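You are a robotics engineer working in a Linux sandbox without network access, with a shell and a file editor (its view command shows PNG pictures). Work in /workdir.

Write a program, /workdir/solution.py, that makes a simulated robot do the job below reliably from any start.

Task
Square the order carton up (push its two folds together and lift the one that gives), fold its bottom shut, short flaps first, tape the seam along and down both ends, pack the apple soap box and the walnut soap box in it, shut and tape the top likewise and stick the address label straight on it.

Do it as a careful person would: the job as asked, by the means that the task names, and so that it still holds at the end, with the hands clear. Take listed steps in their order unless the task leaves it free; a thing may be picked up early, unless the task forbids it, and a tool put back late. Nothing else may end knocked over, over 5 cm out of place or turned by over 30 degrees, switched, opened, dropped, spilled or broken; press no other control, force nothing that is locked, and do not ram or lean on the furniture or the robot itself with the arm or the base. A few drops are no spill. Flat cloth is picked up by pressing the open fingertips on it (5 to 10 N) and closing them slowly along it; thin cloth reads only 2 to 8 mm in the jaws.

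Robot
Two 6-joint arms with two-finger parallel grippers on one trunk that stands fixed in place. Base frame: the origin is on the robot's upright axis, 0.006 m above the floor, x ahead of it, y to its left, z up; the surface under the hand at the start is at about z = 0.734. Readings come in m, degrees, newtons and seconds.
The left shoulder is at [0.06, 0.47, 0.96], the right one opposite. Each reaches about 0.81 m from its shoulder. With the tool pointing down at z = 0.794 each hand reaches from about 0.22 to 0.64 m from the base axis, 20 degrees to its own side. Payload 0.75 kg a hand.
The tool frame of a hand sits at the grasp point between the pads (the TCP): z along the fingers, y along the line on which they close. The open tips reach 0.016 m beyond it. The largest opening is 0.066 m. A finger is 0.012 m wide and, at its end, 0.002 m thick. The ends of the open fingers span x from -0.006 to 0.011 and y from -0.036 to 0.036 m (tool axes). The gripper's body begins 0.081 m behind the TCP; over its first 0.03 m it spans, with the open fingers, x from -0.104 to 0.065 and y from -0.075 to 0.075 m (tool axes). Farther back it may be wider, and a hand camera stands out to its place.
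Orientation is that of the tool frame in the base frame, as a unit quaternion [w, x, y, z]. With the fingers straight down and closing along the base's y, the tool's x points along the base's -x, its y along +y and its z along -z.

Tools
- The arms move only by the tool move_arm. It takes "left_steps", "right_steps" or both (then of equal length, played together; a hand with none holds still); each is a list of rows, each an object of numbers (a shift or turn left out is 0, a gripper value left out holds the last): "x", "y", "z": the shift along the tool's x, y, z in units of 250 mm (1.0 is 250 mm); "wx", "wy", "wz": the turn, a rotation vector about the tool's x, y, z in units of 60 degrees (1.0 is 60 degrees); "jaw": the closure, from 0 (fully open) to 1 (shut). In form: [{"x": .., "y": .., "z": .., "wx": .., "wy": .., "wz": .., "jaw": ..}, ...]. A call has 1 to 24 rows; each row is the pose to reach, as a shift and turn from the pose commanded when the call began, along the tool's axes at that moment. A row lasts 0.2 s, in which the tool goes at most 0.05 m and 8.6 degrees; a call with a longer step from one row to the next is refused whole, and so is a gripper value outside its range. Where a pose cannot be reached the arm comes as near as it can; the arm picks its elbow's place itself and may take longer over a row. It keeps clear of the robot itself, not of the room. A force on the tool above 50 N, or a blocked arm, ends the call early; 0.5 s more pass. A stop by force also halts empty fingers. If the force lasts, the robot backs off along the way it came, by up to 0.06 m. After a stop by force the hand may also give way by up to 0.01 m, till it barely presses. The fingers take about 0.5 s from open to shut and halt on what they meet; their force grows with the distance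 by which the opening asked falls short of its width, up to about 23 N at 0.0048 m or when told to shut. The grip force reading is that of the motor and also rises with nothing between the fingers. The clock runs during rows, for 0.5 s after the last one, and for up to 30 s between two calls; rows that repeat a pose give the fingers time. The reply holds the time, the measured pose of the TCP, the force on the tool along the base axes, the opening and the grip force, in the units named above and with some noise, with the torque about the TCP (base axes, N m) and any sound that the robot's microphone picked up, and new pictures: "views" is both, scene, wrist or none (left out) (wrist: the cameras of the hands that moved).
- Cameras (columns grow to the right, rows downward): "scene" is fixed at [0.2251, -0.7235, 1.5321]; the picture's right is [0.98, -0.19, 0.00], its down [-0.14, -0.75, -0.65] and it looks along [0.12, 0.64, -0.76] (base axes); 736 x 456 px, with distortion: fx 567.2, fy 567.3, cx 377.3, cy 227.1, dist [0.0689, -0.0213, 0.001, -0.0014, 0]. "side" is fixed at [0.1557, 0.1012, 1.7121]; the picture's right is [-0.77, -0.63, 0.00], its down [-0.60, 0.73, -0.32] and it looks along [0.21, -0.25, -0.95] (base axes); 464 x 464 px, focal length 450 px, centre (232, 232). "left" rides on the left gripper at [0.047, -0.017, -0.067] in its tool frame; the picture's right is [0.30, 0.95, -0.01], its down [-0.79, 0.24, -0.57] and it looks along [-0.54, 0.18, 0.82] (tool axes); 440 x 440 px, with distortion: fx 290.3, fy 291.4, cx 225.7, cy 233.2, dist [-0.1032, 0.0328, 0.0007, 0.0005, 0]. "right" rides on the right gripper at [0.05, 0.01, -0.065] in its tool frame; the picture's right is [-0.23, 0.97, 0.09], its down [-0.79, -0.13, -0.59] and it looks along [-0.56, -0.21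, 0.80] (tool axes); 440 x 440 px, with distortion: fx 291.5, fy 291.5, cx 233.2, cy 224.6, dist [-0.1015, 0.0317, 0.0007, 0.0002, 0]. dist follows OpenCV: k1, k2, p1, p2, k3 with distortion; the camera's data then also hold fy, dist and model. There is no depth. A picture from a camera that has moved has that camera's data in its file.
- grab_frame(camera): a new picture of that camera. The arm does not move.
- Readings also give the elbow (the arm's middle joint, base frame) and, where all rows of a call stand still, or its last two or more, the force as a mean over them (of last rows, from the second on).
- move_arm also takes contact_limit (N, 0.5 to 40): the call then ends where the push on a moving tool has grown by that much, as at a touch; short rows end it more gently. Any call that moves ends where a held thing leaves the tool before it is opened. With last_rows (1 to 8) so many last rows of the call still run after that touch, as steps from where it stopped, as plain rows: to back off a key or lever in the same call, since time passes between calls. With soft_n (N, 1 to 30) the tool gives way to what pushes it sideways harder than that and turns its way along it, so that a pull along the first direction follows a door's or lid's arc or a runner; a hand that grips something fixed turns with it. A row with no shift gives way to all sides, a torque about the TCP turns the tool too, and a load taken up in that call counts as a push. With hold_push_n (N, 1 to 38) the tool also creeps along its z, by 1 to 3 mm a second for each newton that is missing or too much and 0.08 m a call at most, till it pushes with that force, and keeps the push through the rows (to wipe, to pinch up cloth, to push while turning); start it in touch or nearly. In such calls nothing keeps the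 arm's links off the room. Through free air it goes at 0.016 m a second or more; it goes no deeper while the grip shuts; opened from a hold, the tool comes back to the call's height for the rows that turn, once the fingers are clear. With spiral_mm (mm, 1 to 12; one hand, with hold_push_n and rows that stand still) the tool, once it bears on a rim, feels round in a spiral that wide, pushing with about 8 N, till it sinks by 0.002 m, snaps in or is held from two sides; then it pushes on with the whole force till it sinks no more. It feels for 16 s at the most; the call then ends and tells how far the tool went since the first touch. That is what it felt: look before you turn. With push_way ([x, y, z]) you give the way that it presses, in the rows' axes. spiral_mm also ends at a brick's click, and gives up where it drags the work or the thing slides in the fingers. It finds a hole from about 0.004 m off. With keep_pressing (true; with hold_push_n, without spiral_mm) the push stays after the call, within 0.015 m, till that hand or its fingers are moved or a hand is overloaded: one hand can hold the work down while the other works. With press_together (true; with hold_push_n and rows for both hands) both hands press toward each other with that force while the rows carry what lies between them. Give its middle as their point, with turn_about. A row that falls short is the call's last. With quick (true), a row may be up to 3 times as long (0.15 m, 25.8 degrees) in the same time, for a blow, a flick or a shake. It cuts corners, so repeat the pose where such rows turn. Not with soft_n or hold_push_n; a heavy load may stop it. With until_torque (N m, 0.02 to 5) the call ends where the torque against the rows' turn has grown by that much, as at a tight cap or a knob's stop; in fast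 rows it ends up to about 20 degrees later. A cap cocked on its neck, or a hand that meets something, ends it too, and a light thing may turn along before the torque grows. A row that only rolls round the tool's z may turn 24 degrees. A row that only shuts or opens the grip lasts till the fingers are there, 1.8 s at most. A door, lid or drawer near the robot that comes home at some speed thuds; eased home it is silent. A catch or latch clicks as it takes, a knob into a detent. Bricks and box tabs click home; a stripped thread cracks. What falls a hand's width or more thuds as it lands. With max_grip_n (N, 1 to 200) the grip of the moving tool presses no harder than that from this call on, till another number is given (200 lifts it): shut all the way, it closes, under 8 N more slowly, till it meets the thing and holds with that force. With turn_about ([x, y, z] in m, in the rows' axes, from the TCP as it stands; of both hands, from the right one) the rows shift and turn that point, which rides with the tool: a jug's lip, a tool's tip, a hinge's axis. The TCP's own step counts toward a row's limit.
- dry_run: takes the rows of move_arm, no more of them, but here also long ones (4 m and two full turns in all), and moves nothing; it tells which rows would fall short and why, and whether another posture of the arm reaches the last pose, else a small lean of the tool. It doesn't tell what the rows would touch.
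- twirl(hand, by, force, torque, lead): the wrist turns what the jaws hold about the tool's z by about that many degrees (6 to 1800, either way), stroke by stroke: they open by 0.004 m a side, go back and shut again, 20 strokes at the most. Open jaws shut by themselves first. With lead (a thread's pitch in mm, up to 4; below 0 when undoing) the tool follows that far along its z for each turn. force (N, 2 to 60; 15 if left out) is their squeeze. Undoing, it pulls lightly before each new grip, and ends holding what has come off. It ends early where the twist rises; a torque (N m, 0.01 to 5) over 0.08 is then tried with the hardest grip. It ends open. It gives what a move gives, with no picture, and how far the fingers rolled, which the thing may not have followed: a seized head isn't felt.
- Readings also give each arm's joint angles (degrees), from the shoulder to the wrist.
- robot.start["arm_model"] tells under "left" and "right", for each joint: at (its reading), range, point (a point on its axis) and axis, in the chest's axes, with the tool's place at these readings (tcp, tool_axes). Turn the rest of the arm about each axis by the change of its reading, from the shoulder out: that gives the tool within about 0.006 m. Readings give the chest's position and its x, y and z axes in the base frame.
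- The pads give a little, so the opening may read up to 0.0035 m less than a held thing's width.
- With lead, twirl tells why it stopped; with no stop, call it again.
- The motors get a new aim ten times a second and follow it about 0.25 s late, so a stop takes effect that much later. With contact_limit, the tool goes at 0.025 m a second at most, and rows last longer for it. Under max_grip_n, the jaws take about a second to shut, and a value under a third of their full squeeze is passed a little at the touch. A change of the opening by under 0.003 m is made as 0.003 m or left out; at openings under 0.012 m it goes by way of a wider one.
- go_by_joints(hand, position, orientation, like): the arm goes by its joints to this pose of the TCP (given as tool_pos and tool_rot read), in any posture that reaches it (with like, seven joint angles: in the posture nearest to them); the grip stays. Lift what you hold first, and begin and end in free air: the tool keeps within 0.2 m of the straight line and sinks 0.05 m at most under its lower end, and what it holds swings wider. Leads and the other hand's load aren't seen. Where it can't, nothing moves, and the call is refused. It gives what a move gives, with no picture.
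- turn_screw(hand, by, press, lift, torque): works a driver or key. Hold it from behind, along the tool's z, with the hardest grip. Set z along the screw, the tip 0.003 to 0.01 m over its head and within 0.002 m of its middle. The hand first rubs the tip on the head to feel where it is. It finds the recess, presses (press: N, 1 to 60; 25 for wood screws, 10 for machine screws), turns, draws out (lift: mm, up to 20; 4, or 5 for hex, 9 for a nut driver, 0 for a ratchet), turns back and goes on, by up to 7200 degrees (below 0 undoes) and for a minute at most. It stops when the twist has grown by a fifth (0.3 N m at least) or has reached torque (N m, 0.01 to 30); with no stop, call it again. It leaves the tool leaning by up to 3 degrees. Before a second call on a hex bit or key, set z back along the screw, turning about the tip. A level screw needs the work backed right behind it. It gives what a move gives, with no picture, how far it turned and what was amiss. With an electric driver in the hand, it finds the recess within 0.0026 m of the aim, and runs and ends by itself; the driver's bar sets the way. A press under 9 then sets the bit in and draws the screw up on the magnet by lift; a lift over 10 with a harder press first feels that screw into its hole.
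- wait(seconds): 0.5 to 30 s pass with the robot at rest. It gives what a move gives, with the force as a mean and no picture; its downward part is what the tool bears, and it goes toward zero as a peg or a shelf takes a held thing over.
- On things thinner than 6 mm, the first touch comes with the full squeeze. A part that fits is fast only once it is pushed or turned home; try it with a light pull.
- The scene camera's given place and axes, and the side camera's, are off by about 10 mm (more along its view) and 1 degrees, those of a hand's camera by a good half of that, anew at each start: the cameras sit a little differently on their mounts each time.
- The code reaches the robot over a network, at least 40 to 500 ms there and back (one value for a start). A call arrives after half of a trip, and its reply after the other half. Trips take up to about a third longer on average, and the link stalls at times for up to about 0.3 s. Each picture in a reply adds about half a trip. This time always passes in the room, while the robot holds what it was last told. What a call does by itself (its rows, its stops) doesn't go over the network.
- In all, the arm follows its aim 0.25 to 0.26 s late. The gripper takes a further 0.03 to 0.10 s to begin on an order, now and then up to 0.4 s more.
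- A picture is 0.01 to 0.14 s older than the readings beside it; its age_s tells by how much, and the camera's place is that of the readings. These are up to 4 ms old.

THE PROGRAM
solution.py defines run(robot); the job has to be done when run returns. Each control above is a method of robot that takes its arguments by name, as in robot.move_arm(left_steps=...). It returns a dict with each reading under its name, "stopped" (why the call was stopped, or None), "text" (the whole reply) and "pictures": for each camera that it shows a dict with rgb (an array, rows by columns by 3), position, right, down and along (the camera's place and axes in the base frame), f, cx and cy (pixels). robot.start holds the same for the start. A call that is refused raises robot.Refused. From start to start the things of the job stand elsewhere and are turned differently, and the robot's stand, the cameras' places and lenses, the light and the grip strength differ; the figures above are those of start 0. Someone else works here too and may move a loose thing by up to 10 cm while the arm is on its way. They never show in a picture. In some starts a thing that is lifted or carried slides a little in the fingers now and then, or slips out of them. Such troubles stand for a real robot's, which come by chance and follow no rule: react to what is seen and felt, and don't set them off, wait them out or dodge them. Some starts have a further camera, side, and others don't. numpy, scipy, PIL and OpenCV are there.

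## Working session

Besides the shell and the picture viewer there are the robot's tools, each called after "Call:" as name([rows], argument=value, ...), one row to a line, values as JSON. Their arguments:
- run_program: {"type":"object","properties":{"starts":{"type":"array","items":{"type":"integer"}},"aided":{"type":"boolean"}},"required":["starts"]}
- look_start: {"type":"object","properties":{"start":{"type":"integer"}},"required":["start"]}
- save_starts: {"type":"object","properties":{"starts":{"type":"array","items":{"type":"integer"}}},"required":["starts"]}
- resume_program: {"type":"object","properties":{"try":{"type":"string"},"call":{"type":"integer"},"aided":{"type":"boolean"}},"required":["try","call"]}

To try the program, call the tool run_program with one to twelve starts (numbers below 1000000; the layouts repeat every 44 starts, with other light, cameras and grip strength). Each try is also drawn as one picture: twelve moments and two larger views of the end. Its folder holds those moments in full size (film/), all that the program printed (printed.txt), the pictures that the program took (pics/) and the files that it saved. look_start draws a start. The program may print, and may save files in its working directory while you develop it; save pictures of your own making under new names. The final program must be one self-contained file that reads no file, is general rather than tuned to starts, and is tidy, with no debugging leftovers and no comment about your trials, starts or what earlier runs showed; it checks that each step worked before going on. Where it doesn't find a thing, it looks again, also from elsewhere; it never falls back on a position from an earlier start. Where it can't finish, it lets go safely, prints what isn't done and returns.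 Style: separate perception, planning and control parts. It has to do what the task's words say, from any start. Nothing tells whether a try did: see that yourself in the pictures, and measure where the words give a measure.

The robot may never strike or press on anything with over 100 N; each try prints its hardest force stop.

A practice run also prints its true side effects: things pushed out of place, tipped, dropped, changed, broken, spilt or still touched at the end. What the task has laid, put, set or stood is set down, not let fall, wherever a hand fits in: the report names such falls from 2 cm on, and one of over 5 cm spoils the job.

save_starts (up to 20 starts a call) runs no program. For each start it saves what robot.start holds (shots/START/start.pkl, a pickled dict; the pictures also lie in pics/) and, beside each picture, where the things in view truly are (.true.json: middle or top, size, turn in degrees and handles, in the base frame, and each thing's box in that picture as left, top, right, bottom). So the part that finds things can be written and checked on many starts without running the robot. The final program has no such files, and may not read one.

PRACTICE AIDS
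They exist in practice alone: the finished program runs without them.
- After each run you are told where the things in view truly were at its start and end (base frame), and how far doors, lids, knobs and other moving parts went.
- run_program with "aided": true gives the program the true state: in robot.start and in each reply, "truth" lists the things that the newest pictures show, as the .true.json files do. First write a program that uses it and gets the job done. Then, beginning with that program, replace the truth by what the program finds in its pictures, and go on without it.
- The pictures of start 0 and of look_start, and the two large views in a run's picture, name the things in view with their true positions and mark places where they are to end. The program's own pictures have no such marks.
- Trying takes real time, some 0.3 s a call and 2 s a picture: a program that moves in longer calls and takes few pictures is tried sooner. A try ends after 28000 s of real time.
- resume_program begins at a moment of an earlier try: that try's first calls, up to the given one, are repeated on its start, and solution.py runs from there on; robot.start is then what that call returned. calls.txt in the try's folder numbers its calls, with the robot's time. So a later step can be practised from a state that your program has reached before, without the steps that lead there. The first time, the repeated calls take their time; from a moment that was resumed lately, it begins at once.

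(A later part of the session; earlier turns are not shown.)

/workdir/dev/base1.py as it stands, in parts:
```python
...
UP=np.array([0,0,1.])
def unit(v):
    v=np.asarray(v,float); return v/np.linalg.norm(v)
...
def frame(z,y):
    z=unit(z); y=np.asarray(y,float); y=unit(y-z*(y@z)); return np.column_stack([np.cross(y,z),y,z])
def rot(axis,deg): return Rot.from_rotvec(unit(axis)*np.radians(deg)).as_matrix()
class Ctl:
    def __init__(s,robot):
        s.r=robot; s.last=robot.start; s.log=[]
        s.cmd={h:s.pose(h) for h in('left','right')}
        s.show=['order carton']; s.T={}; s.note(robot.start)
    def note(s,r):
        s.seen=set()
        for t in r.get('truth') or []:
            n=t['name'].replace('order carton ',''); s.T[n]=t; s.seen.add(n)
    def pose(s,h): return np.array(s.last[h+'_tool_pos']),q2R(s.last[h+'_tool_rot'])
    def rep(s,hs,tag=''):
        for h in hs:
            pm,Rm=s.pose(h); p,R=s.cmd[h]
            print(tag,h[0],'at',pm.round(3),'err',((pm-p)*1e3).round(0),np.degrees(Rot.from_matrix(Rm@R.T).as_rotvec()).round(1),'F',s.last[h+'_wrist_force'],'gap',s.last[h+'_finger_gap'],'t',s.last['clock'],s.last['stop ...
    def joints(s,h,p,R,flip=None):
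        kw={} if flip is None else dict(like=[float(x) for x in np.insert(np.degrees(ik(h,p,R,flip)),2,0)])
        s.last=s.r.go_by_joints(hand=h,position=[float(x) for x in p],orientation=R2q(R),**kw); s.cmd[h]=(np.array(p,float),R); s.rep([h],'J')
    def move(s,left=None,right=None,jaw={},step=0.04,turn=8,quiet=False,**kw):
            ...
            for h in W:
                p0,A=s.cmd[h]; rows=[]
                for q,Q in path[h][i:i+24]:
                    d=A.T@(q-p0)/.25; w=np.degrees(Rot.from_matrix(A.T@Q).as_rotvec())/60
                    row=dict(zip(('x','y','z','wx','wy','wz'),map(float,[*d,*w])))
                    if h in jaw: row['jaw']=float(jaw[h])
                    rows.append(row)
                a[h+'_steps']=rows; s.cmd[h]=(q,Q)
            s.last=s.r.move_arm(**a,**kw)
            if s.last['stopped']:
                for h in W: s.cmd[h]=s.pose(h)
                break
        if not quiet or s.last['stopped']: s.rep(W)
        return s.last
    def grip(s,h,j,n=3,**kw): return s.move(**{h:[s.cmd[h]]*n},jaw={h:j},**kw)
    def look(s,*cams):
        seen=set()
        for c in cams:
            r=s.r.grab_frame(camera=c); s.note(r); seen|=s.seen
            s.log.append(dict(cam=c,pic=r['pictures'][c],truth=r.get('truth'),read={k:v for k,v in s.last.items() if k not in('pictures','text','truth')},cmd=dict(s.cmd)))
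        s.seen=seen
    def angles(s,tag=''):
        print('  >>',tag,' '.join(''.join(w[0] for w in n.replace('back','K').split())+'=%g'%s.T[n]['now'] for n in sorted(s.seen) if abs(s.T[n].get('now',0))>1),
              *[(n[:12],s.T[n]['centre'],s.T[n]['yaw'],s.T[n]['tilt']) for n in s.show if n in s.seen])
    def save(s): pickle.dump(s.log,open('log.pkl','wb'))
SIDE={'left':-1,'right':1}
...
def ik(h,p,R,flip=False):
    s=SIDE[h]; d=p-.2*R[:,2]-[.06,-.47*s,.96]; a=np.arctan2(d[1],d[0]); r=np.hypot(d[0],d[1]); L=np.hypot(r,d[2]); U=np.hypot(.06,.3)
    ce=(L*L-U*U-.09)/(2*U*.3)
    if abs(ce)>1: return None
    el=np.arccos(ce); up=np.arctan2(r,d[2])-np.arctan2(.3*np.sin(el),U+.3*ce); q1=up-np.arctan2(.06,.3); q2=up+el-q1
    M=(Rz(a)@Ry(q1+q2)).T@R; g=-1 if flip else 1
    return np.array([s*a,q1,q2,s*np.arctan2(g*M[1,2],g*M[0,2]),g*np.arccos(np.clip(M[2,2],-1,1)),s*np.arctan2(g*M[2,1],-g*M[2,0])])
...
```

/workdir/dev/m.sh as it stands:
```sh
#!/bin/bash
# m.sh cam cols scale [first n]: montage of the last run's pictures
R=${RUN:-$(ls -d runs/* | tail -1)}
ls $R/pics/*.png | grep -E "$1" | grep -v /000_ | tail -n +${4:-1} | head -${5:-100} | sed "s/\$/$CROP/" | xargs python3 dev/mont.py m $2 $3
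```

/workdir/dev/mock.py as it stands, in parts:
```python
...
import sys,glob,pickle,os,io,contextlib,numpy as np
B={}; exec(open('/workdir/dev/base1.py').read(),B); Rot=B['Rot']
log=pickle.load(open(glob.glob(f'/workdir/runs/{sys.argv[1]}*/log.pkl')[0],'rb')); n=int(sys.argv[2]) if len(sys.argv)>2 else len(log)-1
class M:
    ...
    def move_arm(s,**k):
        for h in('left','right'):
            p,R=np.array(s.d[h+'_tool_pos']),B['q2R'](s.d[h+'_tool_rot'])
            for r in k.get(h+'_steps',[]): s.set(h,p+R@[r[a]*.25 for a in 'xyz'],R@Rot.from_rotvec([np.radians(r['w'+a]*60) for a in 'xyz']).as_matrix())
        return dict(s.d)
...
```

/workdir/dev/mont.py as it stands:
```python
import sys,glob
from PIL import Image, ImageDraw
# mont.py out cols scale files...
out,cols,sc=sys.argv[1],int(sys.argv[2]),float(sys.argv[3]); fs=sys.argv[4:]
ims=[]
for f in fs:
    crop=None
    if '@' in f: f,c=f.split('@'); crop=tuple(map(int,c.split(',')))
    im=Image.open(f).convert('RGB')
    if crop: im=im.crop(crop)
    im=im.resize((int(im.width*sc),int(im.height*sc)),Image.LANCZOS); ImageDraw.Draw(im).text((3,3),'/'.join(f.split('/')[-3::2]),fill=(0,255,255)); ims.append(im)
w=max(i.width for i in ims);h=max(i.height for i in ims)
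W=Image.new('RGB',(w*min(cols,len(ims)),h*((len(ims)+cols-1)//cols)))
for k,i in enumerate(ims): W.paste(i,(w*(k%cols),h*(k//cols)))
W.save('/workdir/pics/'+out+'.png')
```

View /workdir/pics/m.png

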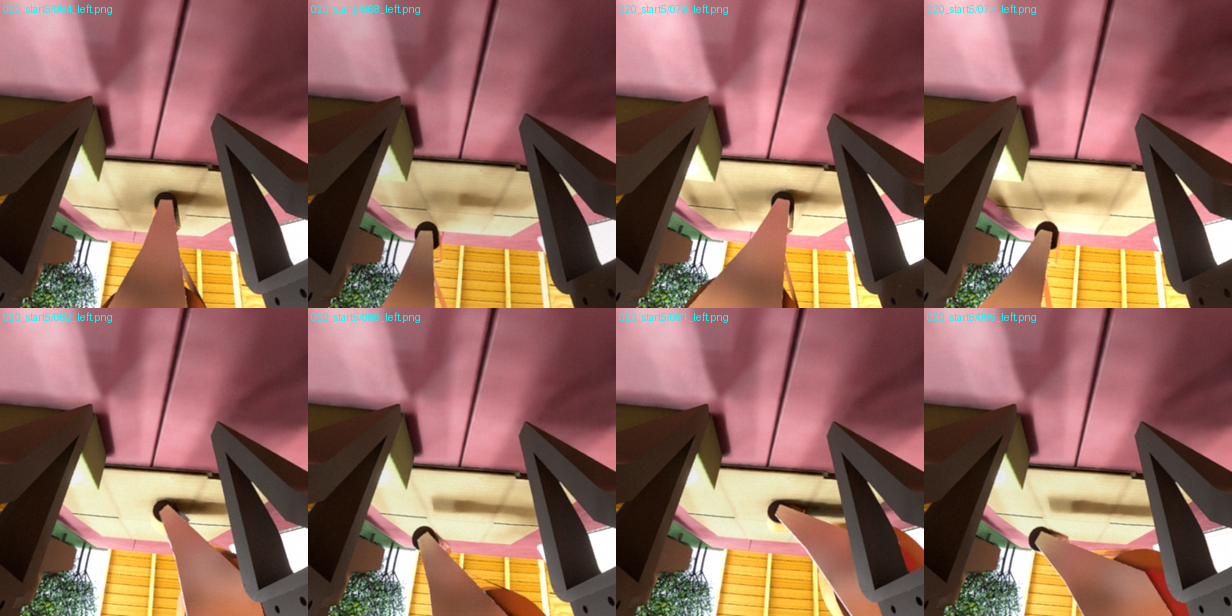

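```bash
cd /workdir
python3 - <<'E'
s=open('dev/base1.py').read()
s=s.replace("s.show=['order carton']; s.T={}; s.note(robot.start)","""s.show=['order carton']; s.T={}; s.note(robot.start)
        if s.last['clock']>0:
            import glob
            E=[json.loads(l) for f in glob.glob('/workdir/runs/*/cmd.txt') for l in open(f)]
            k=s.key(); E=[(np.abs(np.array(e['k'])-k).max(),i,e) for i,e in enumerate(E)]
            if E and min(E)[0]<.002: s.cmd={h:(np.array(v[0]),np.array(v[1])) for h,v in min(E)[2]['c'].items()}
            else: print('NO CMD RECORD')
    def key(s): return [s.last['clock']*.002,*s.last['left_tool_pos'],*s.last['right_tool_pos']]
    def rec(s):
        with open('cmd.txt','a') as f: f.write(json.dumps(dict(k=[float(x) for x in s.key()],c={h:[v[0].tolist(),v[1].tolist()] for h,v in s.cmd.items()}))+'\\n')""")
s=s.replace("s.rep([h],'J')","s.rep([h],'J'); s.rec()")
s=s.replace("        if not quiet or s.last['stopped']: s.rep(W)","        s.rec()\n        if not quiet or s.last['stopped']: s.rep(W)")
open('dev/base1.py','w').write(s)
E
cat dev/base1.py - > solution.py <<'E'
def run(robot):
    c=Ctl(robot); zt=.737; c.show=['back wall']
    c.joints('left',[.36,.2,.99],frame([0,-.5,-1],[1,0,0]),flip=False)
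    c.look('scene','left'); c.angles()
    f=c.T['back bottom flap']; piv=np.array(f['pivot']); ex=unit((piv-f['centre'])*[1,1,0]); ey=np.cross(UP,ex)
    p=np.array(f['centre'])-ex*.005; R=frame(ex,UP)
    c.joints('right',p-ex*.065+UP*.08,R,flip=False); c.move(right=(p-ex*.06+UP*.005,R),step=.02,quiet=True); c.look('right')
    c.move(right=(p,R),step=.01); c.look('right'); c.grip('right',1); c.look('left','right'); c.angles()
    for dz in (.03,.06,.09,.12):
        c.move(right=(p+UP*dz,R),step=.01,quiet=True); c.look('left'); c.angles()
    for a in (30,60,90):
        c.move(right=(p+UP*.13+ex*a/90*.1,rot(ey,a)@R),turn=5,quiet=True); c.look('left'); c.angles()
    c.look('scene'); c.save()
E
python3 dev/mock.py 015 10
```

```text
Traceback (most recent call last):
  File "/workdir/dev/mock.py", line 4, in <module>
    log=pickle.load(open(glob.glob(f'/workdir/runs/{sys.argv[1]}*/log.pkl')[0],'rb')); n=int(sys.argv[2]) if len(sys.argv)>2 else len(log)-1
                         ~~~~~~~~~~~~~~~~~~~~~~~~~~~~~~~~~~~~~~~~~~~~~~~~~~^^^
IndexError: list index out of range
```

```bash
cd /workdir; ls runs/*/log.pkl; python3 dev/mock.py 013
```

```text
runs/004_start3/log.pkl
runs/005_start3/log.pkl
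runs/016_start5/log.pkl
runs/017_start5/log.pkl
runs/019_start5/log.pkl
runs/020_start5/log.pklTraceback (most recent call last):
  File "/workdir/dev/mock.py", line 4, in <module>
    log=pickle.load(open(glob.glob(f'/workdir/runs/{sys.argv[1]}*/log.pkl')[0],'rb')); n=int(sys.argv[2]) if len(sys.argv)>2 else len(log)-1
                         ~~~~~~~~~~~~~~~~~~~~~~~~~~~~~~~~~~~~~~~~~~~~~~~~~~^^^
IndexError: list index out of range
```

```bash
cd /workdir; python3 -c "
exec(open('dev/base1.py').read())
ex=np.array([1.,0,0]);ey=np.cross(UP,ex);p=np.array([.32,-.154,.891]);R=frame(ex,UP)
print(R[:,0])
for q,Q in[(p-ex*.065+UP*.08,R),(p-ex*.06,R),(p,R),(p+UP*.12,R)]+[(p+UP*.13+ex*a/900,rot(ey,a)@R) for a in(30,60,90)]: print(np.degrees(ik('right',q,Q)).round())
print(np.degrees(ik('left',np.array([.36,.2,.99]),frame([0,-.5,-1],[1,0,0]))))"
```

```text
[0. 1. 0.]
[  91.   19.  128.  -89.   90. -123.]
[  90.   34.  127.  -90.   90. -109.]
[  79.   35.  126. -100.   86. -110.]
[  79.   13.  126.  -98.   83. -130.]
[  69.    2.  115.  -69.   60. -164.]
[ 54.   7.  94. -27.  63. 153.]
[ 41.  25.  63.  -0.  93. 131.]
[ 31.042    0.7744 106.7385  26.0587  60.7202 -69.5136]
```

```bash
cd /workdir; sed -i 's/R=frame(ex,UP)$/R=frame(ex,-UP)/' solution.py; grep -n "frame(ex,-UP)" solution.py
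```

```text
119:    p=np.array(f['centre'])-ex*.005; R=frame(ex,-UP)
```

Call:
resume_program(try="015_start3", call=98, aided=true)

```text
start 3: the program crashed; ended at 130 s after 3 calls; force stops 0; side effects: none; picture: runs/021_start3/film.png
truly, at the start (base frame, m): order carton middle [0.403, -0.085, 0.739], turned -82.0 degrees; apple soap box middle [0.366, 0.352, 0.752], turned -157.0 degrees; order carton inside top [0.359, -0.091, 0.816], turned -82.0 degrees; walnut soap box middle [0.364, 0.217, 0.752], turned 119.0 degrees; address label middle [0.533, 0.14, 0.813], turned -75.0 degrees; order carton left bottom flap middle [0.314, -0.062, 0.746], turned to 0.0 degrees (shut 90.0, open 0.0); order carton left wall middle [0.398, -0.05, 0.746], turned to 2.0 degrees (shut 90.0, open 0.0); order carton front bottom flap middle [0.316, -0.098, 0.739], turned to 0.0 degrees (shut 90.0, open 0.0); order carton left top flap middle [0.482, -0.038, 0.746], turned to 0.0 degrees (shut 90.0, open 0.0); order carton front top flap middle [0.491, -0.072, 0.739], turned to 0.0 degrees (shut 90.0, open 0.0); order carton back bottom flap middle [0.337, -0.246, 0.748], turned to 0.0 degrees (shut 90.0, open 0.0); order carton back wall middle [0.425, -0.233, 0.748], turned to 178.0 degrees (shut 90.0, open 0.0); label feeder middle [0.558, 0.146, 0.775], turned -75.0 degrees; order carton right bottom flap middle [0.346, -0.28, 0.742], turned to -0.0 degrees (shut 90.0, open 0.0); order carton right wall middle [0.43, -0.268, 0.742], turned to 2.0 degrees (shut 90.0, open 0.0); order carton back top flap middle [0.513, -0.22, 0.748], turned to 0.0 degrees (shut 90.0, open 0.0)
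truly, at the end (base frame, m): order carton middle [0.414, -0.137, 0.739], turned -93.0 degrees; apple soap box middle [0.366, 0.352, 0.752], turned -157.0 degrees; walnut soap box middle [0.364, 0.233, 0.752], turned 117.0 degrees; address label middle [0.533, 0.14, 0.813], turned -75.0 degrees; order carton right wall middle [0.407, -0.26, 0.815], turned to 81.4 degrees (shut 90.0, open 0.0); order carton back wall middle [0.413, -0.159, 0.891], turned to 98.6 degrees (shut 90.0, open 0.0); order carton right top flap middle [0.492, -0.265, 0.815], turned to 0.3 degrees (shut 90.0, open 0.0); order carton right bottom flap middle [0.322, -0.254, 0.815], turned to 1.1 degrees (shut 90.0, open 0.0); order carton back top flap middle [0.502, -0.164, 0.891], turned to 0.2 degrees (shut 90.0, open 0.0); order carton back bottom flap middle [0.324, -0.154, 0.891], turned to 0.1 degrees (shut 90.0, open 0.0); order carton left bottom flap middle [0.335, -0.031, 0.816], turned to 0.0 degrees (shut 90.0, open 0.0); red tape gun middle [0.504, -0.495, 0.766], turned 11.0 degrees; label feeder middle [0.558, 0.146, 0.775], turned -75.0 degrees; order carton left wall middle [0.42, -0.036, 0.816], turned to 81.4 degrees (shut 90.0, open 0.0); order carton front top flap middle [0.503, -0.142, 0.74], turned to 0.9 degrees (shut 90.0, open 0.0); order carton front bottom flap middle [0.326, -0.132, 0.74], turned to 0.8 degrees (shut 90.0, open 0.0)
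truly, parts that move: order carton left bottom flap turns from 90 (shut) to 0 (open) degrees: 0 at the start, 0 to 0 on the way, 0 at the end; order carton left wall turns from 90 (shut) to 0 (open) degrees: 2 at the start, 2 to 96.4 on the way, 81.4 at the end; order carton front bottom flap turns from 90 (shut) to 0 (open) degrees: 0 at the start, 0 to 0.8 on the way, 0.8 at the end; order carton left top flap turns from 90 (shut) to 0 (open) degrees: 0 at the start, 0 to 0 on the way, -0 at the end; order carton front top flap turns from 90 (shut) to 0 (open) degrees: 0 at the start, 0 to 1 on the way, 0.9 at the end; order carton back bottom flap turns from 90 (shut) to 0 (open) degrees: 0 at the start, 0 to 0.1 on the way, 0.1 at the end; order carton back wall turns from 90 (shut) to 0 (open) degrees: 178 at the start, 83.6 to 178 on the way, 98.6 at the end; order carton right bottom flap turns from 90 (shut) to 0 (open) degrees: -0 at the start, -0 to 1.2 on the way, 1.1 at the end
NO CMD RECORD
J l at [0.357 0.202 0.975] err [ -3.   2. -15.] [ 1.5  1.4 -0.2] F [0.1, -1.8, -4.0] gap 0.0657 t 129.6  
Traceback (most recent call last):
  File "solution.py", line 117, in run
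    c.look('scene','left'); c.angles()
                            ~~~~~~~~^^
  File "solution.py", line 84, in angles
    *[(n[:12],s.T[n]['centre'],s.T[n]['yaw'],s.T[n]['tilt']) for n in s.show if n in s.seen])
                               ~~~~~~^^^^^^^
KeyError: 'yaw'
```

```bash
cd /workdir; sed -i "s/s.T\[n\]\['yaw'\],s.T\[n\]\['tilt'\]/s.T[n].get('yaw'),s.T[n].get('tilt',s.T[n].get('axis'))/" dev/base1.py solution.py; sed -i "s/        s.seen=seen$/        s.seen=seen; s.save()/; s/pic=r\['pictures'\]\[c\],/pic={k:v for k,v in r['pictures'][c].items() if k!='rgb'},/" dev/base1.py solution.py; python3 dev/mock.py 005 2>&1 | tail -2
```

```text
J right [  83.   47.    0.  145. -107.   94.  102.]
mock ok
```

Call:
resume_program(try="015_start3", call=98, aided=true)

```text
start 3: the program ran to its end; ended at 150 s after 26 calls; force stops 0; side effects: none; picture: runs/022_start3/film.png
truly, at the start (base frame, m): order carton middle [0.403, -0.085, 0.739], turned -82.0 degrees; apple soap box middle [0.366, 0.352, 0.752], turned -157.0 degrees; order carton inside top [0.359, -0.091, 0.816], turned -82.0 degrees; walnut soap box middle [0.364, 0.217, 0.752], turned 119.0 degrees; address label middle [0.533, 0.14, 0.813], turned -75.0 degrees; order carton left bottom flap middle [0.314, -0.062, 0.746], turned to 0.0 degrees (shut 90.0, open 0.0); order carton left wall middle [0.398, -0.05, 0.746], turned to 2.0 degrees (shut 90.0, open 0.0); order carton front bottom flap middle [0.316, -0.098, 0.739], turned to 0.0 degrees (shut 90.0, open 0.0); order carton left top flap middle [0.482, -0.038, 0.746], turned to 0.0 degrees (shut 90.0, open 0.0); order carton front top flap middle [0.491, -0.072, 0.739], turned to 0.0 degrees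 (shut 90.0, open 0.0); order carton back bottom flap middle [0.337, -0.246, 0.748], turned to 0.0 degrees (shut 90.0, open 0.0); order carton back wall middle [0.425, -0.233, 0.748], turned to 178.0 degrees (shut 90.0, open 0.0); label feeder middle [0.558, 0.146, 0.775], turned -75.0 degrees; order carton right bottom flap middle [0.346, -0.28, 0.742], turned to -0.0 degrees (shut 90.0, open 0.0); order carton right wall middle [0.43, -0.268, 0.742], turned to 2.0 degrees (shut 90.0, open 0.0); order carton back top flap middle [0.513, -0.22, 0.748], turned to 0.0 degrees (shut 90.0, open 0.0)
truly, at the end (base frame, m): order carton middle [0.409, -0.103, 0.739], turned -109.0 degrees; apple soap box middle [0.366, 0.352, 0.752], turned -157.0 degrees; walnut soap box middle [0.364, 0.233, 0.752], turned 117.0 degrees; address label middle [0.533, 0.14, 0.813], turned -75.0 degrees; order carton back wall middle [0.398, -0.135, 0.889], turned to 103.4 degrees (shut 90.0, open 0.0); order carton back bottom flap middle [0.314, -0.107, 0.885], turned to 6.2 degrees (shut 90.0, open 0.0); order carton back top flap middle [0.483, -0.164, 0.889], turned to 0.2 degrees (shut 90.0, open 0.0); order carton right wall middle [0.368, -0.225, 0.814], turned to 76.6 degrees (shut 90.0, open 0.0); order carton right bottom flap middle [0.287, -0.199, 0.813], turned to -1.5 degrees (shut 90.0, open 0.0); order carton left bottom flap middle [0.359, 0.014, 0.815], turned to 0.0 degrees (shut 90.0, open 0.0); order carton right top flap middle [0.449, -0.252, 0.814], turned to 0.3 degrees (shut 90.0, open 0.0); order carton left wall middle [0.44, -0.013, 0.815], turned to 76.6 degrees (shut 90.0, open 0.0); label feeder middle [0.558, 0.146, 0.775], turned -75.0 degrees; order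 carton left top flap middle [0.52, -0.04, 0.815], turned to -0.0 degrees (shut 90.0, open 0.0); order carton front bottom flap middle [0.325, -0.074, 0.74], turned to 1.1 degrees (shut 90.0, open 0.0); order carton front top flap middle [0.494, -0.131, 0.74], turned to 0.8 degrees (shut 90.0, open 0.0)
truly, parts that move: order carton left bottom flap turns from 90 (shut) to 0 (open) degrees: 0 at the start, 0 to 0 on the way, 0 at the end; order carton left wall turns from 90 (shut) to 0 (open) degrees: 2 at the start, 2 to 81.7 on the way, 76.6 at the end; order carton front bottom flap turns from 90 (shut) to 0 (open) degrees: 0 at the start, 0 to 4.2 on the way, 1.1 at the end; order carton left top flap turns from 90 (shut) to 0 (open) degrees: 0 at the start, 0 to 0 on the way, -0 at the end; order carton front top flap turns from 90 (shut) to 0 (open) degrees: 0 at the start, 0 to 0.9 on the way, 0.8 at the end; order carton back bottom flap turns from 90 (shut) to 0 (open) degrees: 0 at the start, 0 to 19 on the way, 6.2 at the end; order carton back wall turns from 90 (shut) to 0 (open) degrees: 178 at the start, 98.3 to 178 on the way, 103.4 at the end; order carton right bottom flap turns from 90 (shut) to 0 (open) degrees: -0 at the start, -1.8 to 1.1 on the way, -1.5 at the end
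NO CMD RECORD
J l at [0.357 0.202 0.975] err [ -3.   2. -15.] [ 1.5  1.4 -0.2] F [0.1, -1.8, -4.0] gap 0.0657 t 129.6  
  >>  Kw=98.6 lw=81.4 rbf=1.1 rw=81.4 ('back wall', [0.413, -0.159, 0.891], None, [-1.0, 0.06, 0.0])
J r at [ 0.255 -0.153  0.967] err [ 1. -3. -4.] [-0.6  0.5  0.1] F [0.9, -4.2, 2.7] gap 0.0657 t 133.7  
 r at [ 0.259 -0.155  0.915] err [-60.  -1.  24.] [-1.4 -0.5 -0.3] F [-1.3, -6.6, 12.8] gap 0.0642 t 136.0  
 r at [ 0.259 -0.154  0.912] err [-60.  -1.  21.] [-1.3 -0.3 -0.3] F [-0.7, -6.6, 10.6] gap 0.0 t 137.7  
  >>  Kbf=6.2 Kw=103.4 fbf=1.1 lw=76.6 rbf=-1.5 rw=76.6 ('back wall', [0.398, -0.135, 0.889], None, [-0.95, 0.32, 0.0])
  >>  Kbf=6.2 Kw=103.4 fbf=1.1 lw=76.6 rbf=-1.5 rw=76.6 ('back wall', [0.398, -0.135, 0.889], None, [-0.95, 0.32, 0.0])
  >>  Kbf=6.2 Kw=103.4 fbf=1.1 lw=76.6 rbf=-1.5 rw=76.6 ('back wall', [0.398, -0.135, 0.889], None, [-0.95, 0.32, 0.0])
  >>  Kbf=6.2 Kw=103.4 fbf=1.1 lw=76.6 rbf=-1.5 rw=76.6 ('back wall', [0.398, -0.135, 0.889], None, [-0.95, 0.32, 0.0])
  >>  Kbf=6.2 Kw=103.4 fbf=1.1 lw=76.6 rbf=-1.5 rw=76.6 ('back wall', [0.398, -0.135, 0.889], None, [-0.95, 0.32, 0.0])
  >>  Kbf=6.2 Kw=103.4 fbf=1.1 lw=76.6 rbf=-1.5 rw=76.6 ('back wall', [0.398, -0.135, 0.889], None, [-0.95, 0.32, 0.0])
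  >>  Kbf=6.2 Kw=103.4 fbf=1.1 lw=76.6 rbf=-1.5 rw=76.6 ('back wall', [0.398, -0.135, 0.889], None, [-0.95, 0.32, 0.0])
  >>  Kbf=6.2 Kw=103.4 fbf=1.1 lw=76.6 rbf=-1.5 rw=76.6 ('back wall', [0.398, -0.135, 0.889], None, [-0.95, 0.32, 0.0])
```

```bash
cd /workdir; ls runs/022_start3/film runs/022_start3/pics | tr '\n' ' '; R=runs/022_start3; python3 dev/mont.py m 3 0.6 $(ls $R/film/* | sed -n '2,5p') $(ls $R/pics/*right.png | head -2)
```

```text
runs/022_start3/film: 00_126s.png 01_126s.png 02_130s.png 03_130s.png 04_138s.png 05_138s.png 06_146s.png 07_146s.png 08_150s.png 09_150s.png 10_150s.png 11_150s.png  runs/022_start3/pics: 128_scene.json 128_scene.png 129_left.json 129_left.png 132_right.json 132_right.png 134_right.json 134_right.png 137_left.json 137_left.png 138_right.json 138_right.png 140_left.json 140_left.png 142_left.json 142_left.png 144_left.json 144_left.png 146_left.json 146_left.png 149_left.json 149_left.png 151_left.json 151_left.png 153_left.json 153_left.png 154_scene.json 154_scene.png 
```

View /workdir/pics/m.png

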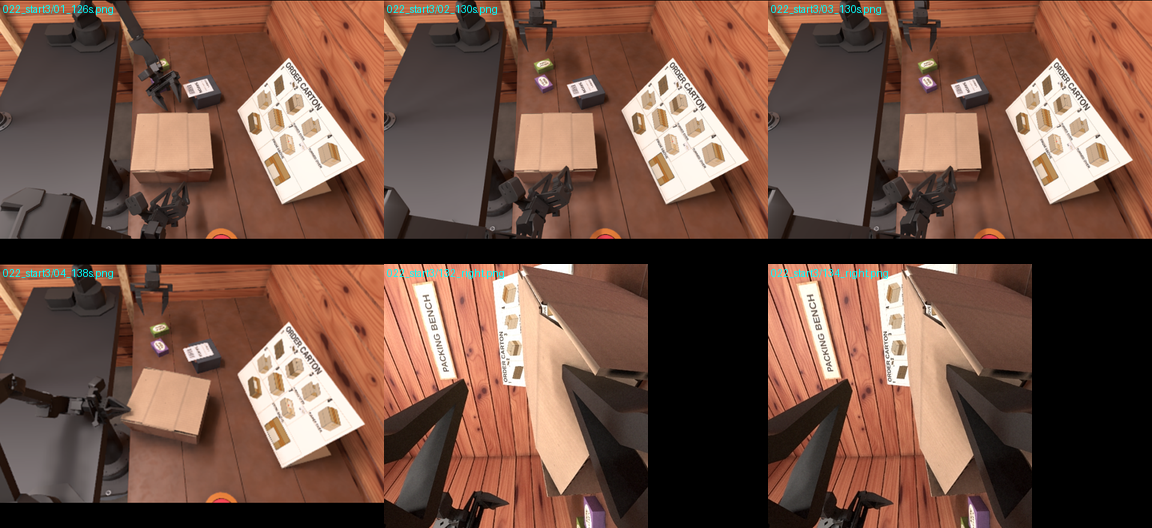

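```bash
cd /workdir
python3 - <<'E'
s=open('dev/base1.py').read()
s=s.replace("            s.last=s.r.move_arm(**a,**kw)\n","            s.last=s.r.move_arm(**a,**kw)\n            for l in s.last['text'].split('\\n'):\n                if l and not l.startswith(('clock','left_','right_','chest','left joints','right joints')): print('TEXT',l[:200])\n")
open('dev/base1.py','w').write(s)
E
cat dev/base1.py - > solution.py <<'E'
def run(robot):
    c=Ctl(robot); zt=.737; c.show=['back wall']
    c.joints('left',[.36,.2,.99],frame([0,-.5,-1],[1,0,0]),flip=False)
    c.move(right=(c.cmd['right'][0]+UP*.1,None),quiet=True)
    c.look('scene','left')
    f=c.T['right bottom flap']; piv=np.array(f['pivot']); ex=unit((piv-f['centre'])*[1,1,0]); ey=np.cross(UP,ex)
    ax=unit(f['axis']); ax*=np.sign(ax[2]); n=np.cross(ax,ex)
    p=piv-ex*.058-ax*.01; R=frame(ex-ax,n)
    c.joints('right',p-ex*.04+UP*.2-ey*.03,R,flip=False); c.move(right=[(p-ex*.04+UP*.1,R),(p-ex*.04+UP*.03,R)],step=.02,quiet=True); c.look('right')
    c.move(right=(p,R),step=.01); c.grip('right',1); c.look('left','right'); c.angles()
    for dz in (.04,.08,.12):
        c.move(right=(p+UP*dz,R),step=.01,quiet=True); c.look('left','right'); c.angles()
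    for a in (30,60,90):
        c.move(right=(p+UP*(.15+a/900)+ex*a/90*.03,rot(UP,-a*.5)@rot(ey,a)@R),turn=4,quiet=True); c.look('left','right'); c.angles()
    c.look('scene'); c.save()
E
python3 dev/mock.py 022 1 | tail -2
```

```text
mock okJ left [ 31.   1.   0. 107.  26.  61. -70.]
J right [ 72. -28.   0. 139. -50.  60. 103.]
```

Call:
resume_program(try="015_start3", call=98, aided=true)

```text
start 3: the program ran to its end; ended at 154 s after 30 calls; force stops 0; side effects: order box right bottom is still touched; picture: runs/023_start3/film.png
truly, at the start (base frame, m): order carton middle [0.403, -0.085, 0.739], turned -82.0 degrees; apple soap box middle [0.366, 0.352, 0.752], turned -157.0 degrees; order carton inside top [0.359, -0.091, 0.816], turned -82.0 degrees; walnut soap box middle [0.364, 0.217, 0.752], turned 119.0 degrees; address label middle [0.533, 0.14, 0.813], turned -75.0 degrees; order carton left bottom flap middle [0.314, -0.062, 0.746], turned to 0.0 degrees (shut 90.0, open 0.0); order carton left wall middle [0.398, -0.05, 0.746], turned to 2.0 degrees (shut 90.0, open 0.0); order carton front bottom flap middle [0.316, -0.098, 0.739], turned to 0.0 degrees (shut 90.0, open 0.0); order carton left top flap middle [0.482, -0.038, 0.746], turned to 0.0 degrees (shut 90.0, open 0.0); order carton front top flap middle [0.491, -0.072, 0.739], turned to 0.0 degrees (shut 90.0, open 0.0); order carton back bottom flap middle [0.337, -0.246, 0.748], turned to 0.0 degrees (shut 90.0, open 0.0); order carton back wall middle [0.425, -0.233, 0.748], turned to 178.0 degrees (shut 90.0, open 0.0); label feeder middle [0.558, 0.146, 0.775], turned -75.0 degrees; order carton right bottom flap middle [0.346, -0.28, 0.742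], turned to -0.0 degrees (shut 90.0, open 0.0); order carton right wall middle [0.43, -0.268, 0.742], turned to 2.0 degrees (shut 90.0, open 0.0); order carton back top flap middle [0.513, -0.22, 0.748], turned to 0.0 degrees (shut 90.0, open 0.0)
truly, at the end (base frame, m): order carton middle [0.368, -0.11, 0.952], turned -128.0 degrees; apple soap box middle [0.366, 0.352, 0.752], turned -157.0 degrees; order carton inside top [0.432, -0.157, 0.993], turned -128.0 degrees; walnut soap box middle [0.364, 0.233, 0.752], turned 117.0 degrees; address label middle [0.533, 0.14, 0.813], turned -75.0 degrees; order carton right bottom flap middle [0.343, -0.264, 1.039], turned to -5.0 degrees (shut 90.0, open 0.0); order carton right wall middle [0.341, -0.262, 0.954], turned to 70.1 degrees (shut 90.0, open 0.0); order carton back bottom flap middle [0.457, -0.239, 1.035], turned to 0.1 degrees (shut 90.0, open 0.0); order carton front bottom flap middle [0.375, -0.11, 1.041], turned to 0.8 degrees (shut 90.0, open 0.0); order carton back wall middle [0.451, -0.239, 0.947], turned to 109.9 degrees (shut 90.0, open 0.0); order carton right top flap middle [0.335, -0.262, 0.869], turned to 0.3 degrees (shut 90.0, open 0.0); order carton left bottom flap middle [0.484, -0.087, 1.03], turned to 0.0 degrees (shut 90.0, open 0.0); order carton back top flap middle [0.445, -0.239, 0.858], turned to 0.2 degrees (shut 90.0, open 0.0); order carton front top flap middle [0.363, -0.11, 0.864], turned to 0.9 degrees (shut 90.0, open 0.0); order carton left wall middle [0.479, -0.087, 0.945], turned to 70.1 degrees (shut 90.0, open 0.0); order carton left top flap middle [0.473, -0.086, 0.86], turned to -0.0 degrees (shut 90.0, open 0.0)
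truly, parts that move: order carton left bottom flap turns from 90 (shut) to 0 (open) degrees: 0 at the start, 0 to 0 on the way, 0 at the end; order carton left wall turns from 90 (shut) to 0 (open) degrees: 2 at the start, 2 to 81.9 on the way, 70.1 at the end; order carton front bottom flap turns from 90 (shut) to 0 (open) degrees: 0 at the start, 0 to 0.8 on the way, 0.8 at the end; order carton left top flap turns from 90 (shut) to 0 (open) degrees: 0 at the start, 0 to 0 on the way, -0 at the end; order carton front top flap turns from 90 (shut) to 0 (open) degrees: 0 at the start, 0 to 0.9 on the way, 0.9 at the end; order carton back bottom flap turns from 90 (shut) to 0 (open) degrees: 0 at the start, 0 to 0.1 on the way, 0.1 at the end; order carton back wall turns from 90 (shut) to 0 (open) degrees: 178 at the start, 98.1 to 178 on the way, 109.9 at the end; order carton right bottom flap turns from 90 (shut) to 0 (open) degrees: -0 at the start, -5 to 1.1 on the way, -5 at the end
NO CMD RECORD
J l at [0.357 0.202 0.975] err [ -3.   2. -15.] [ 1.5  1.4 -0.2] F [0.1, -1.8, -4.0] gap 0.0657 t 129.6  
J r at [ 0.26  -0.277  1.002] err [ 0.  1. -3.] [-0.6  0.1  0.1] F [1.7, 4.7, 1.0] gap 0.0657 t 134.3  
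 r at [ 0.301 -0.256  0.802] err [-1. -6. -3.] [-0.8  0.4 -0. ] F [-2.1, -2.6, 2.8] gap 0.0657 t 138.9  
 r at [ 0.302 -0.253  0.803] err [-1. -2. -2.] [-0.2 -0.   0.3] F [-2.8, -1.0, 3.2] gap 0.0025 t 140.5  
  >>  Kw=98.1 lw=81.9 rw=81.9 ('back wall', [0.412, -0.18, 0.892], None, [-1.0, 0.07, -0.01])
  >>  Kw=103.3 lw=76.7 rw=76.7 ('back wall', [0.413, -0.182, 0.908], None, [-1.0, 0.1, 0.02])
  >>  Kw=112.6 lw=67.4 rw=67.4 ('back wall', [0.412, -0.183, 0.926], None, [-0.99, 0.1, 0.03])
  >>  Kw=122.9 lw=57.1 rw=57.1 ('back wall', [0.41, -0.187, 0.944], None, [-0.99, 0.1, 0.04])
  >>  Kw=119.1 lw=60.9 rbf=-1.2 rw=60.9 ('back wall', [0.446, -0.207, 0.967], None, [-0.79, 0.3, 0.53])
  >>  Kw=118.6 lw=61.4 rbf=-4.1 rw=61.4 ('back wall', [0.449, -0.231, 0.947], None, [-0.35, 0.3, 0.89])
  >>  Kw=109.9 lw=70.1 rbf=-5 rw=70.1 ('back wall', [0.451, -0.239, 0.947], None, [0.06, 0.0, 1.0])
```

```bash
cd /workdir
tail -2 runs/023_start3/calls.txt
cat >> dev/base1.py <<'E'
def lean(h,p,tilt,y):
    d=unit((np.array(p)-[.06,-.47*SIDE[h],0])*[1,1,0]); return frame(d*np.tan(np.radians(tilt))-UP,y)
def tip(p,R): return np.array(p)-.0135*R[:,2],R
E
cat dev/base1.py - > solution.py <<'E'
def run(robot):
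    c=Ctl(robot); zt=.737; c.show=['back wall']; c.look('left','right','scene')
    p,R=c.cmd['right']; mid=(np.array(c.T['left wall']['centre'])+c.T['right wall']['centre'])/2
    Y=rot(UP,-52)@rot([0,1,0],-3); q=np.array([.35,-.08,zt+.126])+Y@(c.pose('right')[0]-mid)
    c.move(right=(q+UP*.05,Y@R),turn=4,quiet=True); c.move(right=(q,Y@R),step=.01); c.look('left','right'); c.angles()
    c.grip('right',.5,quiet=True); c.move(right=(q+UP*.08,None),step=.02,quiet=True)
    c.joints('right',[.45,-.15,1.08],lean('right',[.46,-.08,0],25,[-1,0,0])); c.look('left','right','scene'); c.angles()
    def fold(names,path,ys):
        H={h:np.array(c.T[n]['pivot']) for h,n in names.items()}; mid=(H['left']+H['right'])/2; N={}; R={}
        for h,n in names.items():
            N[h]=unit(np.cross(c.T[n]['axis'],UP)); N[h]*=np.sign(N[h]@(mid-H[h])); R[h]=lean(h,H[h],25,ys[h])
        for i,(a,z) in enumerate(path):
            c.move(**{h:tip(H[h]+N[h]*a+UP*z,R[h]) for h in H},jaw={'left':1,'right':1},step=.03 if i==0 else .01,quiet=i<2 or i==len(path)-1)
            if i: c.look('left','right','scene'); c.angles()
    c.move(left=([.25,.05,1.08],None),quiet=True)
    fold(dict(left='right bottom flap',right='left bottom flap'),[(-.035,.12),(-.035,.05),(.01,.05),(.04,.035),(.04,0),(.04,-.02),(.04,.12)],dict(left=[1,0,0],right=[-1,0,0]))
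E
python3 dev/mock.py 023 | tail -2
```

```text
127 153.9 s grab_frame
128 154.1 s grab_frameJ right [ 38.  12.   0.  74.   3.  69. -49.]
Traceback (most recent call last):
  File "/workdir/dev/mock.py", line 31, in <module>
    with contextlib.redirect_stdout(io.StringIO()): S['run'](M())
                                                    ~~~~~~~~^^^^^
  File "/workdir/solution.py", line 134, in run
    fold(dict(left='right bottom flap',right='left bottom flap'),[(-.035,.12),(-.035,.05),(.01,.05),(.04,.035),(.04,0),(.04,-.02),(.04,.12)],dict(left=[1,0,0],right=[-1,0,0]))
    ~~~~^^^^^^^^^^^^^^^^^^^^^^^^^^^^^^^^^^^^^^^^^^^^^^^^^^^^^^^^^^^^^^^^^^^^^^^^^^^^^^^^^^^^^^^^^^^^^^^^^^^^^^^^^^^^^^^^^^^^^^^^^^^^^^^^^^^^^^^^^^^^^^^^^^^^^^^^^^^^^^^^^^^^^^^
  File "/workdir/solution.py", line 131, in fold
    c.move(**{h:tip(H[h]+N[h]*a+UP*z,R[h]) for h in H},jaw={'left':1,'right':1},step=.03 if i==0 else .01,quiet=i<2 or i==len(path)-1)
    ~~~~~~^^^^^^^^^^^^^^^^^^^^^^^^^^^^^^^^^^^^^^^^^^^^^^^^^^^^^^^^^^^^^^^^^^^^^^^^^^^^^^^^^^^^^^^^^^^^^^^^^^^^^^^^^^^^^^^^^^^^^^^^^^^^
  File "/workdir/solution.py", line 54, in move
    if qs[0] is None: raise RuntimeError(f'{h} out of reach at {k}/{N} {p}')
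                      ^^^^^^^^^^^^^^^^^^^^^^^^^^^^^^^^^^^^^^^^^^^^^^^^^^^^^^
RuntimeError: left out of reach at 5/12 [ 0.2811 -0.1126  1.1061]
```

Call:
resume_program(try="023_start3", call=128, aided=true)

```text
start 3: the program ran to its end; ended at 184 s after 39 calls; force stops 0; side effects: none; picture: runs/024_start3/film.png
truly, at the start (base frame, m): order carton middle [0.403, -0.085, 0.739], turned -82.0 degrees; apple soap box middle [0.366, 0.352, 0.752], turned -157.0 degrees; order carton inside top [0.359, -0.091, 0.816], turned -82.0 degrees; walnut soap box middle [0.364, 0.217, 0.752], turned 119.0 degrees; address label middle [0.533, 0.14, 0.813], turned -75.0 degrees; order carton left bottom flap middle [0.314, -0.062, 0.746], turned to 0.0 degrees (shut 90.0, open 0.0); order carton left wall middle [0.398, -0.05, 0.746], turned to 2.0 degrees (shut 90.0, open 0.0); order carton front bottom flap middle [0.316, -0.098, 0.739], turned to 0.0 degrees (shut 90.0, open 0.0); order carton left top flap middle [0.482, -0.038, 0.746], turned to 0.0 degrees (shut 90.0, open 0.0); order carton front top flap middle [0.491, -0.072, 0.739], turned to 0.0 degrees (shut 90.0, open 0.0); order carton back bottom flap middle [0.337, -0.246, 0.748], turned to 0.0 degrees (shut 90.0, open 0.0); order carton back wall middle [0.425, -0.233, 0.748], turned to 178.0 degrees (shut 90.0, open 0.0); label feeder middle [0.558, 0.146, 0.775], turned -75.0 degrees; order carton right bottom flap middle [0.346, -0.28, 0.742], turned to -0.0 degrees (shut 90.0, open 0.0); order carton right wall middle [0.43, -0.268, 0.742], turned to 2.0 degrees (shut 90.0, open 0.0); order carton back top flap middle [0.513, -0.22, 0.748], turned to 0.0 degrees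 (shut 90.0, open 0.0)
truly, at the end (base frame, m): order carton middle [0.347, -0.018, 0.864], turned -173.0 degrees; apple soap box middle [0.366, 0.352, 0.752], turned -157.0 degrees; order carton inside top [0.355, -0.094, 0.909], turned -173.0 degrees; walnut soap box middle [0.364, 0.233, 0.752], turned 117.0 degrees; address label middle [0.533, 0.14, 0.813], turned -75.0 degrees; order carton left bottom flap middle [0.431, -0.079, 0.947], turned to 18.2 degrees (shut 90.0, open 0.0); order carton right bottom flap middle [0.232, -0.107, 0.947], turned to 17.8 degrees (shut 90.0, open 0.0); order carton front bottom flap middle [0.346, -0.014, 0.953], turned to -6.1 degrees (shut 90.0, open 0.0); order carton back bottom flap middle [0.318, -0.172, 0.953], turned to -5.1 degrees (shut 90.0, open 0.0); order carton left wall middle [0.443, -0.081, 0.864], turned to 72.0 degrees (shut 90.0, open 0.0); order carton right wall middle [0.221, -0.105, 0.864], turned to 72.0 degrees (shut 90.0, open 0.0); order carton back wall middle [0.317, -0.168, 0.864], turned to 108.0 degrees (shut 90.0, open 0.0); order carton left top flap middle [0.444, -0.081, 0.779], turned to -1.0 degrees (shut 90.0, open 0.0); order carton right top flap middle [0.22, -0.105, 0.779], turned to -0.7 degrees (shut 90.0, open 0.0); order carton front top flap middle [0.347, -0.018, 0.775], turned to 1.3 degrees (shut 90.0, open 0.0); order carton back top flap middle [0.317, -0.168, 0.775], turned to 0.2 degrees (shut 90.0, open 0.0)
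truly, parts that move: order carton left bottom flap turns from 90 (shut) to 0 (open) degrees: 0 at the start, 0 to 39.7 on the way, 18.2 at the end; order carton left wall turns from 90 (shut) to 0 (open) degrees: 2 at the start, 2 to 81.9 on the way, 72 at the end; order carton front bottom flap turns from 90 (shut) to 0 (open) degrees: 0 at the start, -18.8 to 0.8 on the way, -6.1 at the end; order carton left top flap turns from 90 (shut) to 0 (open) degrees: 0 at the start, -1 to 0 on the way, -1 at the end; order carton front top flap turns from 90 (shut) to 0 (open) degrees: 0 at the start, -7.2 to 11.2 on the way, 1.3 at the end; order carton back bottom flap turns from 90 (shut) to 0 (open) degrees: 0 at the start, -18 to 0.1 on the way, -5.1 at the end; order carton back wall turns from 90 (shut) to 0 (open) degrees: 178 at the start, 98.1 to 178 on the way, 108 at the end; order carton right bottom flap turns from 90 (shut) to 0 (open) degrees: -0 at the start, -5.3 to 38.5 on the way, 17.8 at the end
 r at [ 0.236 -0.057  0.967] err [-0.  5.  9.] [ 1.1 -0.4  0.1] F [-0.1, -0.6, 13.5] gap 0.0025 t 159.6  
  >>  Kw=108.7 ftf=11.2 lw=71.3 rw=71.3 ('back wall', [0.322, -0.156, 0.866], None, [0.0, 0.02, 1.0])
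J r at [ 0.448 -0.151  1.071] err [-2. -1. -9.] [-0.6  0.8 -0.1] F [-7.0, -4.6, -3.6] gap 0.0335 t 167.3  
  >>  Kw=108.7 lw=71.3 rw=71.3 ('back wall', [0.322, -0.158, 0.864], None, [0.0, 0.0, 1.0])
  >>  Kw=108.7 lw=71.3 rw=71.3 ('back wall', [0.322, -0.158, 0.864], None, [0.0, 0.0, 1.0])
 l at [ 0.228 -0.079  0.964] err [-18.  -1. -10.] [ 1.1  0.6 -1.8] F [-7.1, 9.3, -1.5] gap 0.0 t 175.1  
 r at [ 0.457 -0.103  0.957] err [ 10. -11. -16.] [-1.1  1.2 -1.7] F [12.1, 6.9, 0.2] gap 0.0 t 175.1  
  >>  Kbf=-2 Kw=111.2 fbf=-2.1 lbf=12.3 lw=68.8 rbf=11.8 rw=68.8 ('back wall', [0.311, -0.162, 0.864], None, [0.0, 0.0, 1.0])
 l at [ 0.235 -0.102  0.961] err [-39. -12.   3.] [-0.3  0.8 -3.6] F [-10.9, 9.8, 7.9] gap 0.0 t 176.8  
 r at [ 0.438 -0.096  0.951] err [ 19. -15.  -7.] [-0.3  0.4 -3.1] F [12.6, 4.3, 4.5] gap 0.0 t 176.8  
  >>  Kbf=-5.5 Ktf=2.5 Kw=115.8 fbf=-11.3 ftf=-2.9 lbf=28.2 lw=64.1 rbf=17.1 rw=64.1 ('back wall', [0.313, -0.172, 0.864], None, [0.0, 0.0, 1.0])
 l at [ 0.242 -0.107  0.95 ] err [-31. -18.  27.] [-3.1 -0.  -3.1] F [-5.9, 0.8, 22.0] gap 0.0 t 178.6  
 r at [ 0.437 -0.09   0.938] err [18. -9. 15.] [ 1.5 -1.4 -2.2] F [7.1, -0.3, 16.1] gap 0.0 t 178.6  
  >>  Kbf=-15 Ktf=2.8 Kw=116.2 fbf=-16.8 ftf=-3 lbf=36.8 lw=63.8 rbf=34 rw=63.8 ('back wall', [0.315, -0.174, 0.864], None, [0.0, 0.0, 1.0])
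 l at [ 0.244 -0.112  0.949] err [-29. -23.  45.] [-5.3 -1.  -3.3] F [-4.1, -4.5, 35.1] gap 0.0 t 180.1  
 r at [ 0.444 -0.093  0.928] err [ 24. -12.  25.] [ 1.8 -2.9 -1.7] F [5.5, -4.2, 21.4] gap 0.0 t 180.1  
  >>  Kbf=-18 Ktf=7.1 Kw=116.2 fbf=-18.8 ftf=-7.2 lbf=39.7 lw=63.8 rbf=38.5 rw=63.8 ('back wall', [0.316, -0.179, 0.863], None, [0.0, 0.0, 1.0])
  >>  Kbf=-5.1 Kw=108 fbf=-6.1 ftf=1.3 lbf=18.2 lw=72 rbf=17.8 rw=72 ('back wall', [0.317, -0.168, 0.864], None, [0.0, 0.0, 1.0])
```

```bash
cd /workdir; head -12 runs/024*/printed.txt | cut -c1-170; CROP=@130,40,480,380 dev/m.sh scene 4 0.8
```

```text
 r at [ 0.236 -0.057  0.967] err [-0.  5.  9.] [ 1.1 -0.4  0.1] F [-0.1, -0.6, 13.5] gap 0.0025 t 159.6  
  >>  Kw=108.7 ftf=11.2 lw=71.3 rw=71.3 ('back wall', [0.322, -0.156, 0.866], None, [0.0, 0.02, 1.0])
J r at [ 0.448 -0.151  1.071] err [-2. -1. -9.] [-0.6  0.8 -0.1] F [-7.0, -4.6, -3.6] gap 0.0335 t 167.3  
  >>  Kw=108.7 lw=71.3 rw=71.3 ('back wall', [0.322, -0.158, 0.864], None, [0.0, 0.0, 1.0])
  >>  Kw=108.7 lw=71.3 rw=71.3 ('back wall', [0.322, -0.158, 0.864], None, [0.0, 0.0, 1.0])
 l at [ 0.228 -0.079  0.964] err [-18.  -1. -10.] [ 1.1  0.6 -1.8] F [-7.1, 9.3, -1.5] gap 0.0 t 175.1  
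 r at [ 0.457 -0.103  0.957] err [ 10. -11. -16.] [-1.1  1.2 -1.7] F [12.1, 6.9, 0.2] gap 0.0 t 175.1  
  >>  Kbf=-2 Kw=111.2 fbf=-2.1 lbf=12.3 lw=68.8 rbf=11.8 rw=68.8 ('back wall', [0.311, -0.162, 0.864], None, [0.0, 0.0, 1.0])
 l at [ 0.235 -0.102  0.961] err [-39. -12.   3.] [-0.3  0.8 -3.6] F [-10.9, 9.8, 7.9] gap 0.0 t 176.8  
 r at [ 0.438 -0.096  0.951] err [ 19. -15.  -7.] [-0.3  0.4 -3.1] F [12.6, 4.3, 4.5] gap 0.0 t 176.8  
  >>  Kbf=-5.5 Ktf=2.5 Kw=115.8 fbf=-11.3 ftf=-2.9 lbf=28.2 lw=64.1 rbf=17.1 rw=64.1 ('back wall', [0.313, -0.172, 0.864], None, [0.0, 0.0, 1.0])
 l at [ 0.242 -0.107  0.95 ] err [-31. -18.  27.] [-3.1 -0.  -3.1] F [-5.9, 0.8, 22.0] gap 0.0 t 178.6  
```

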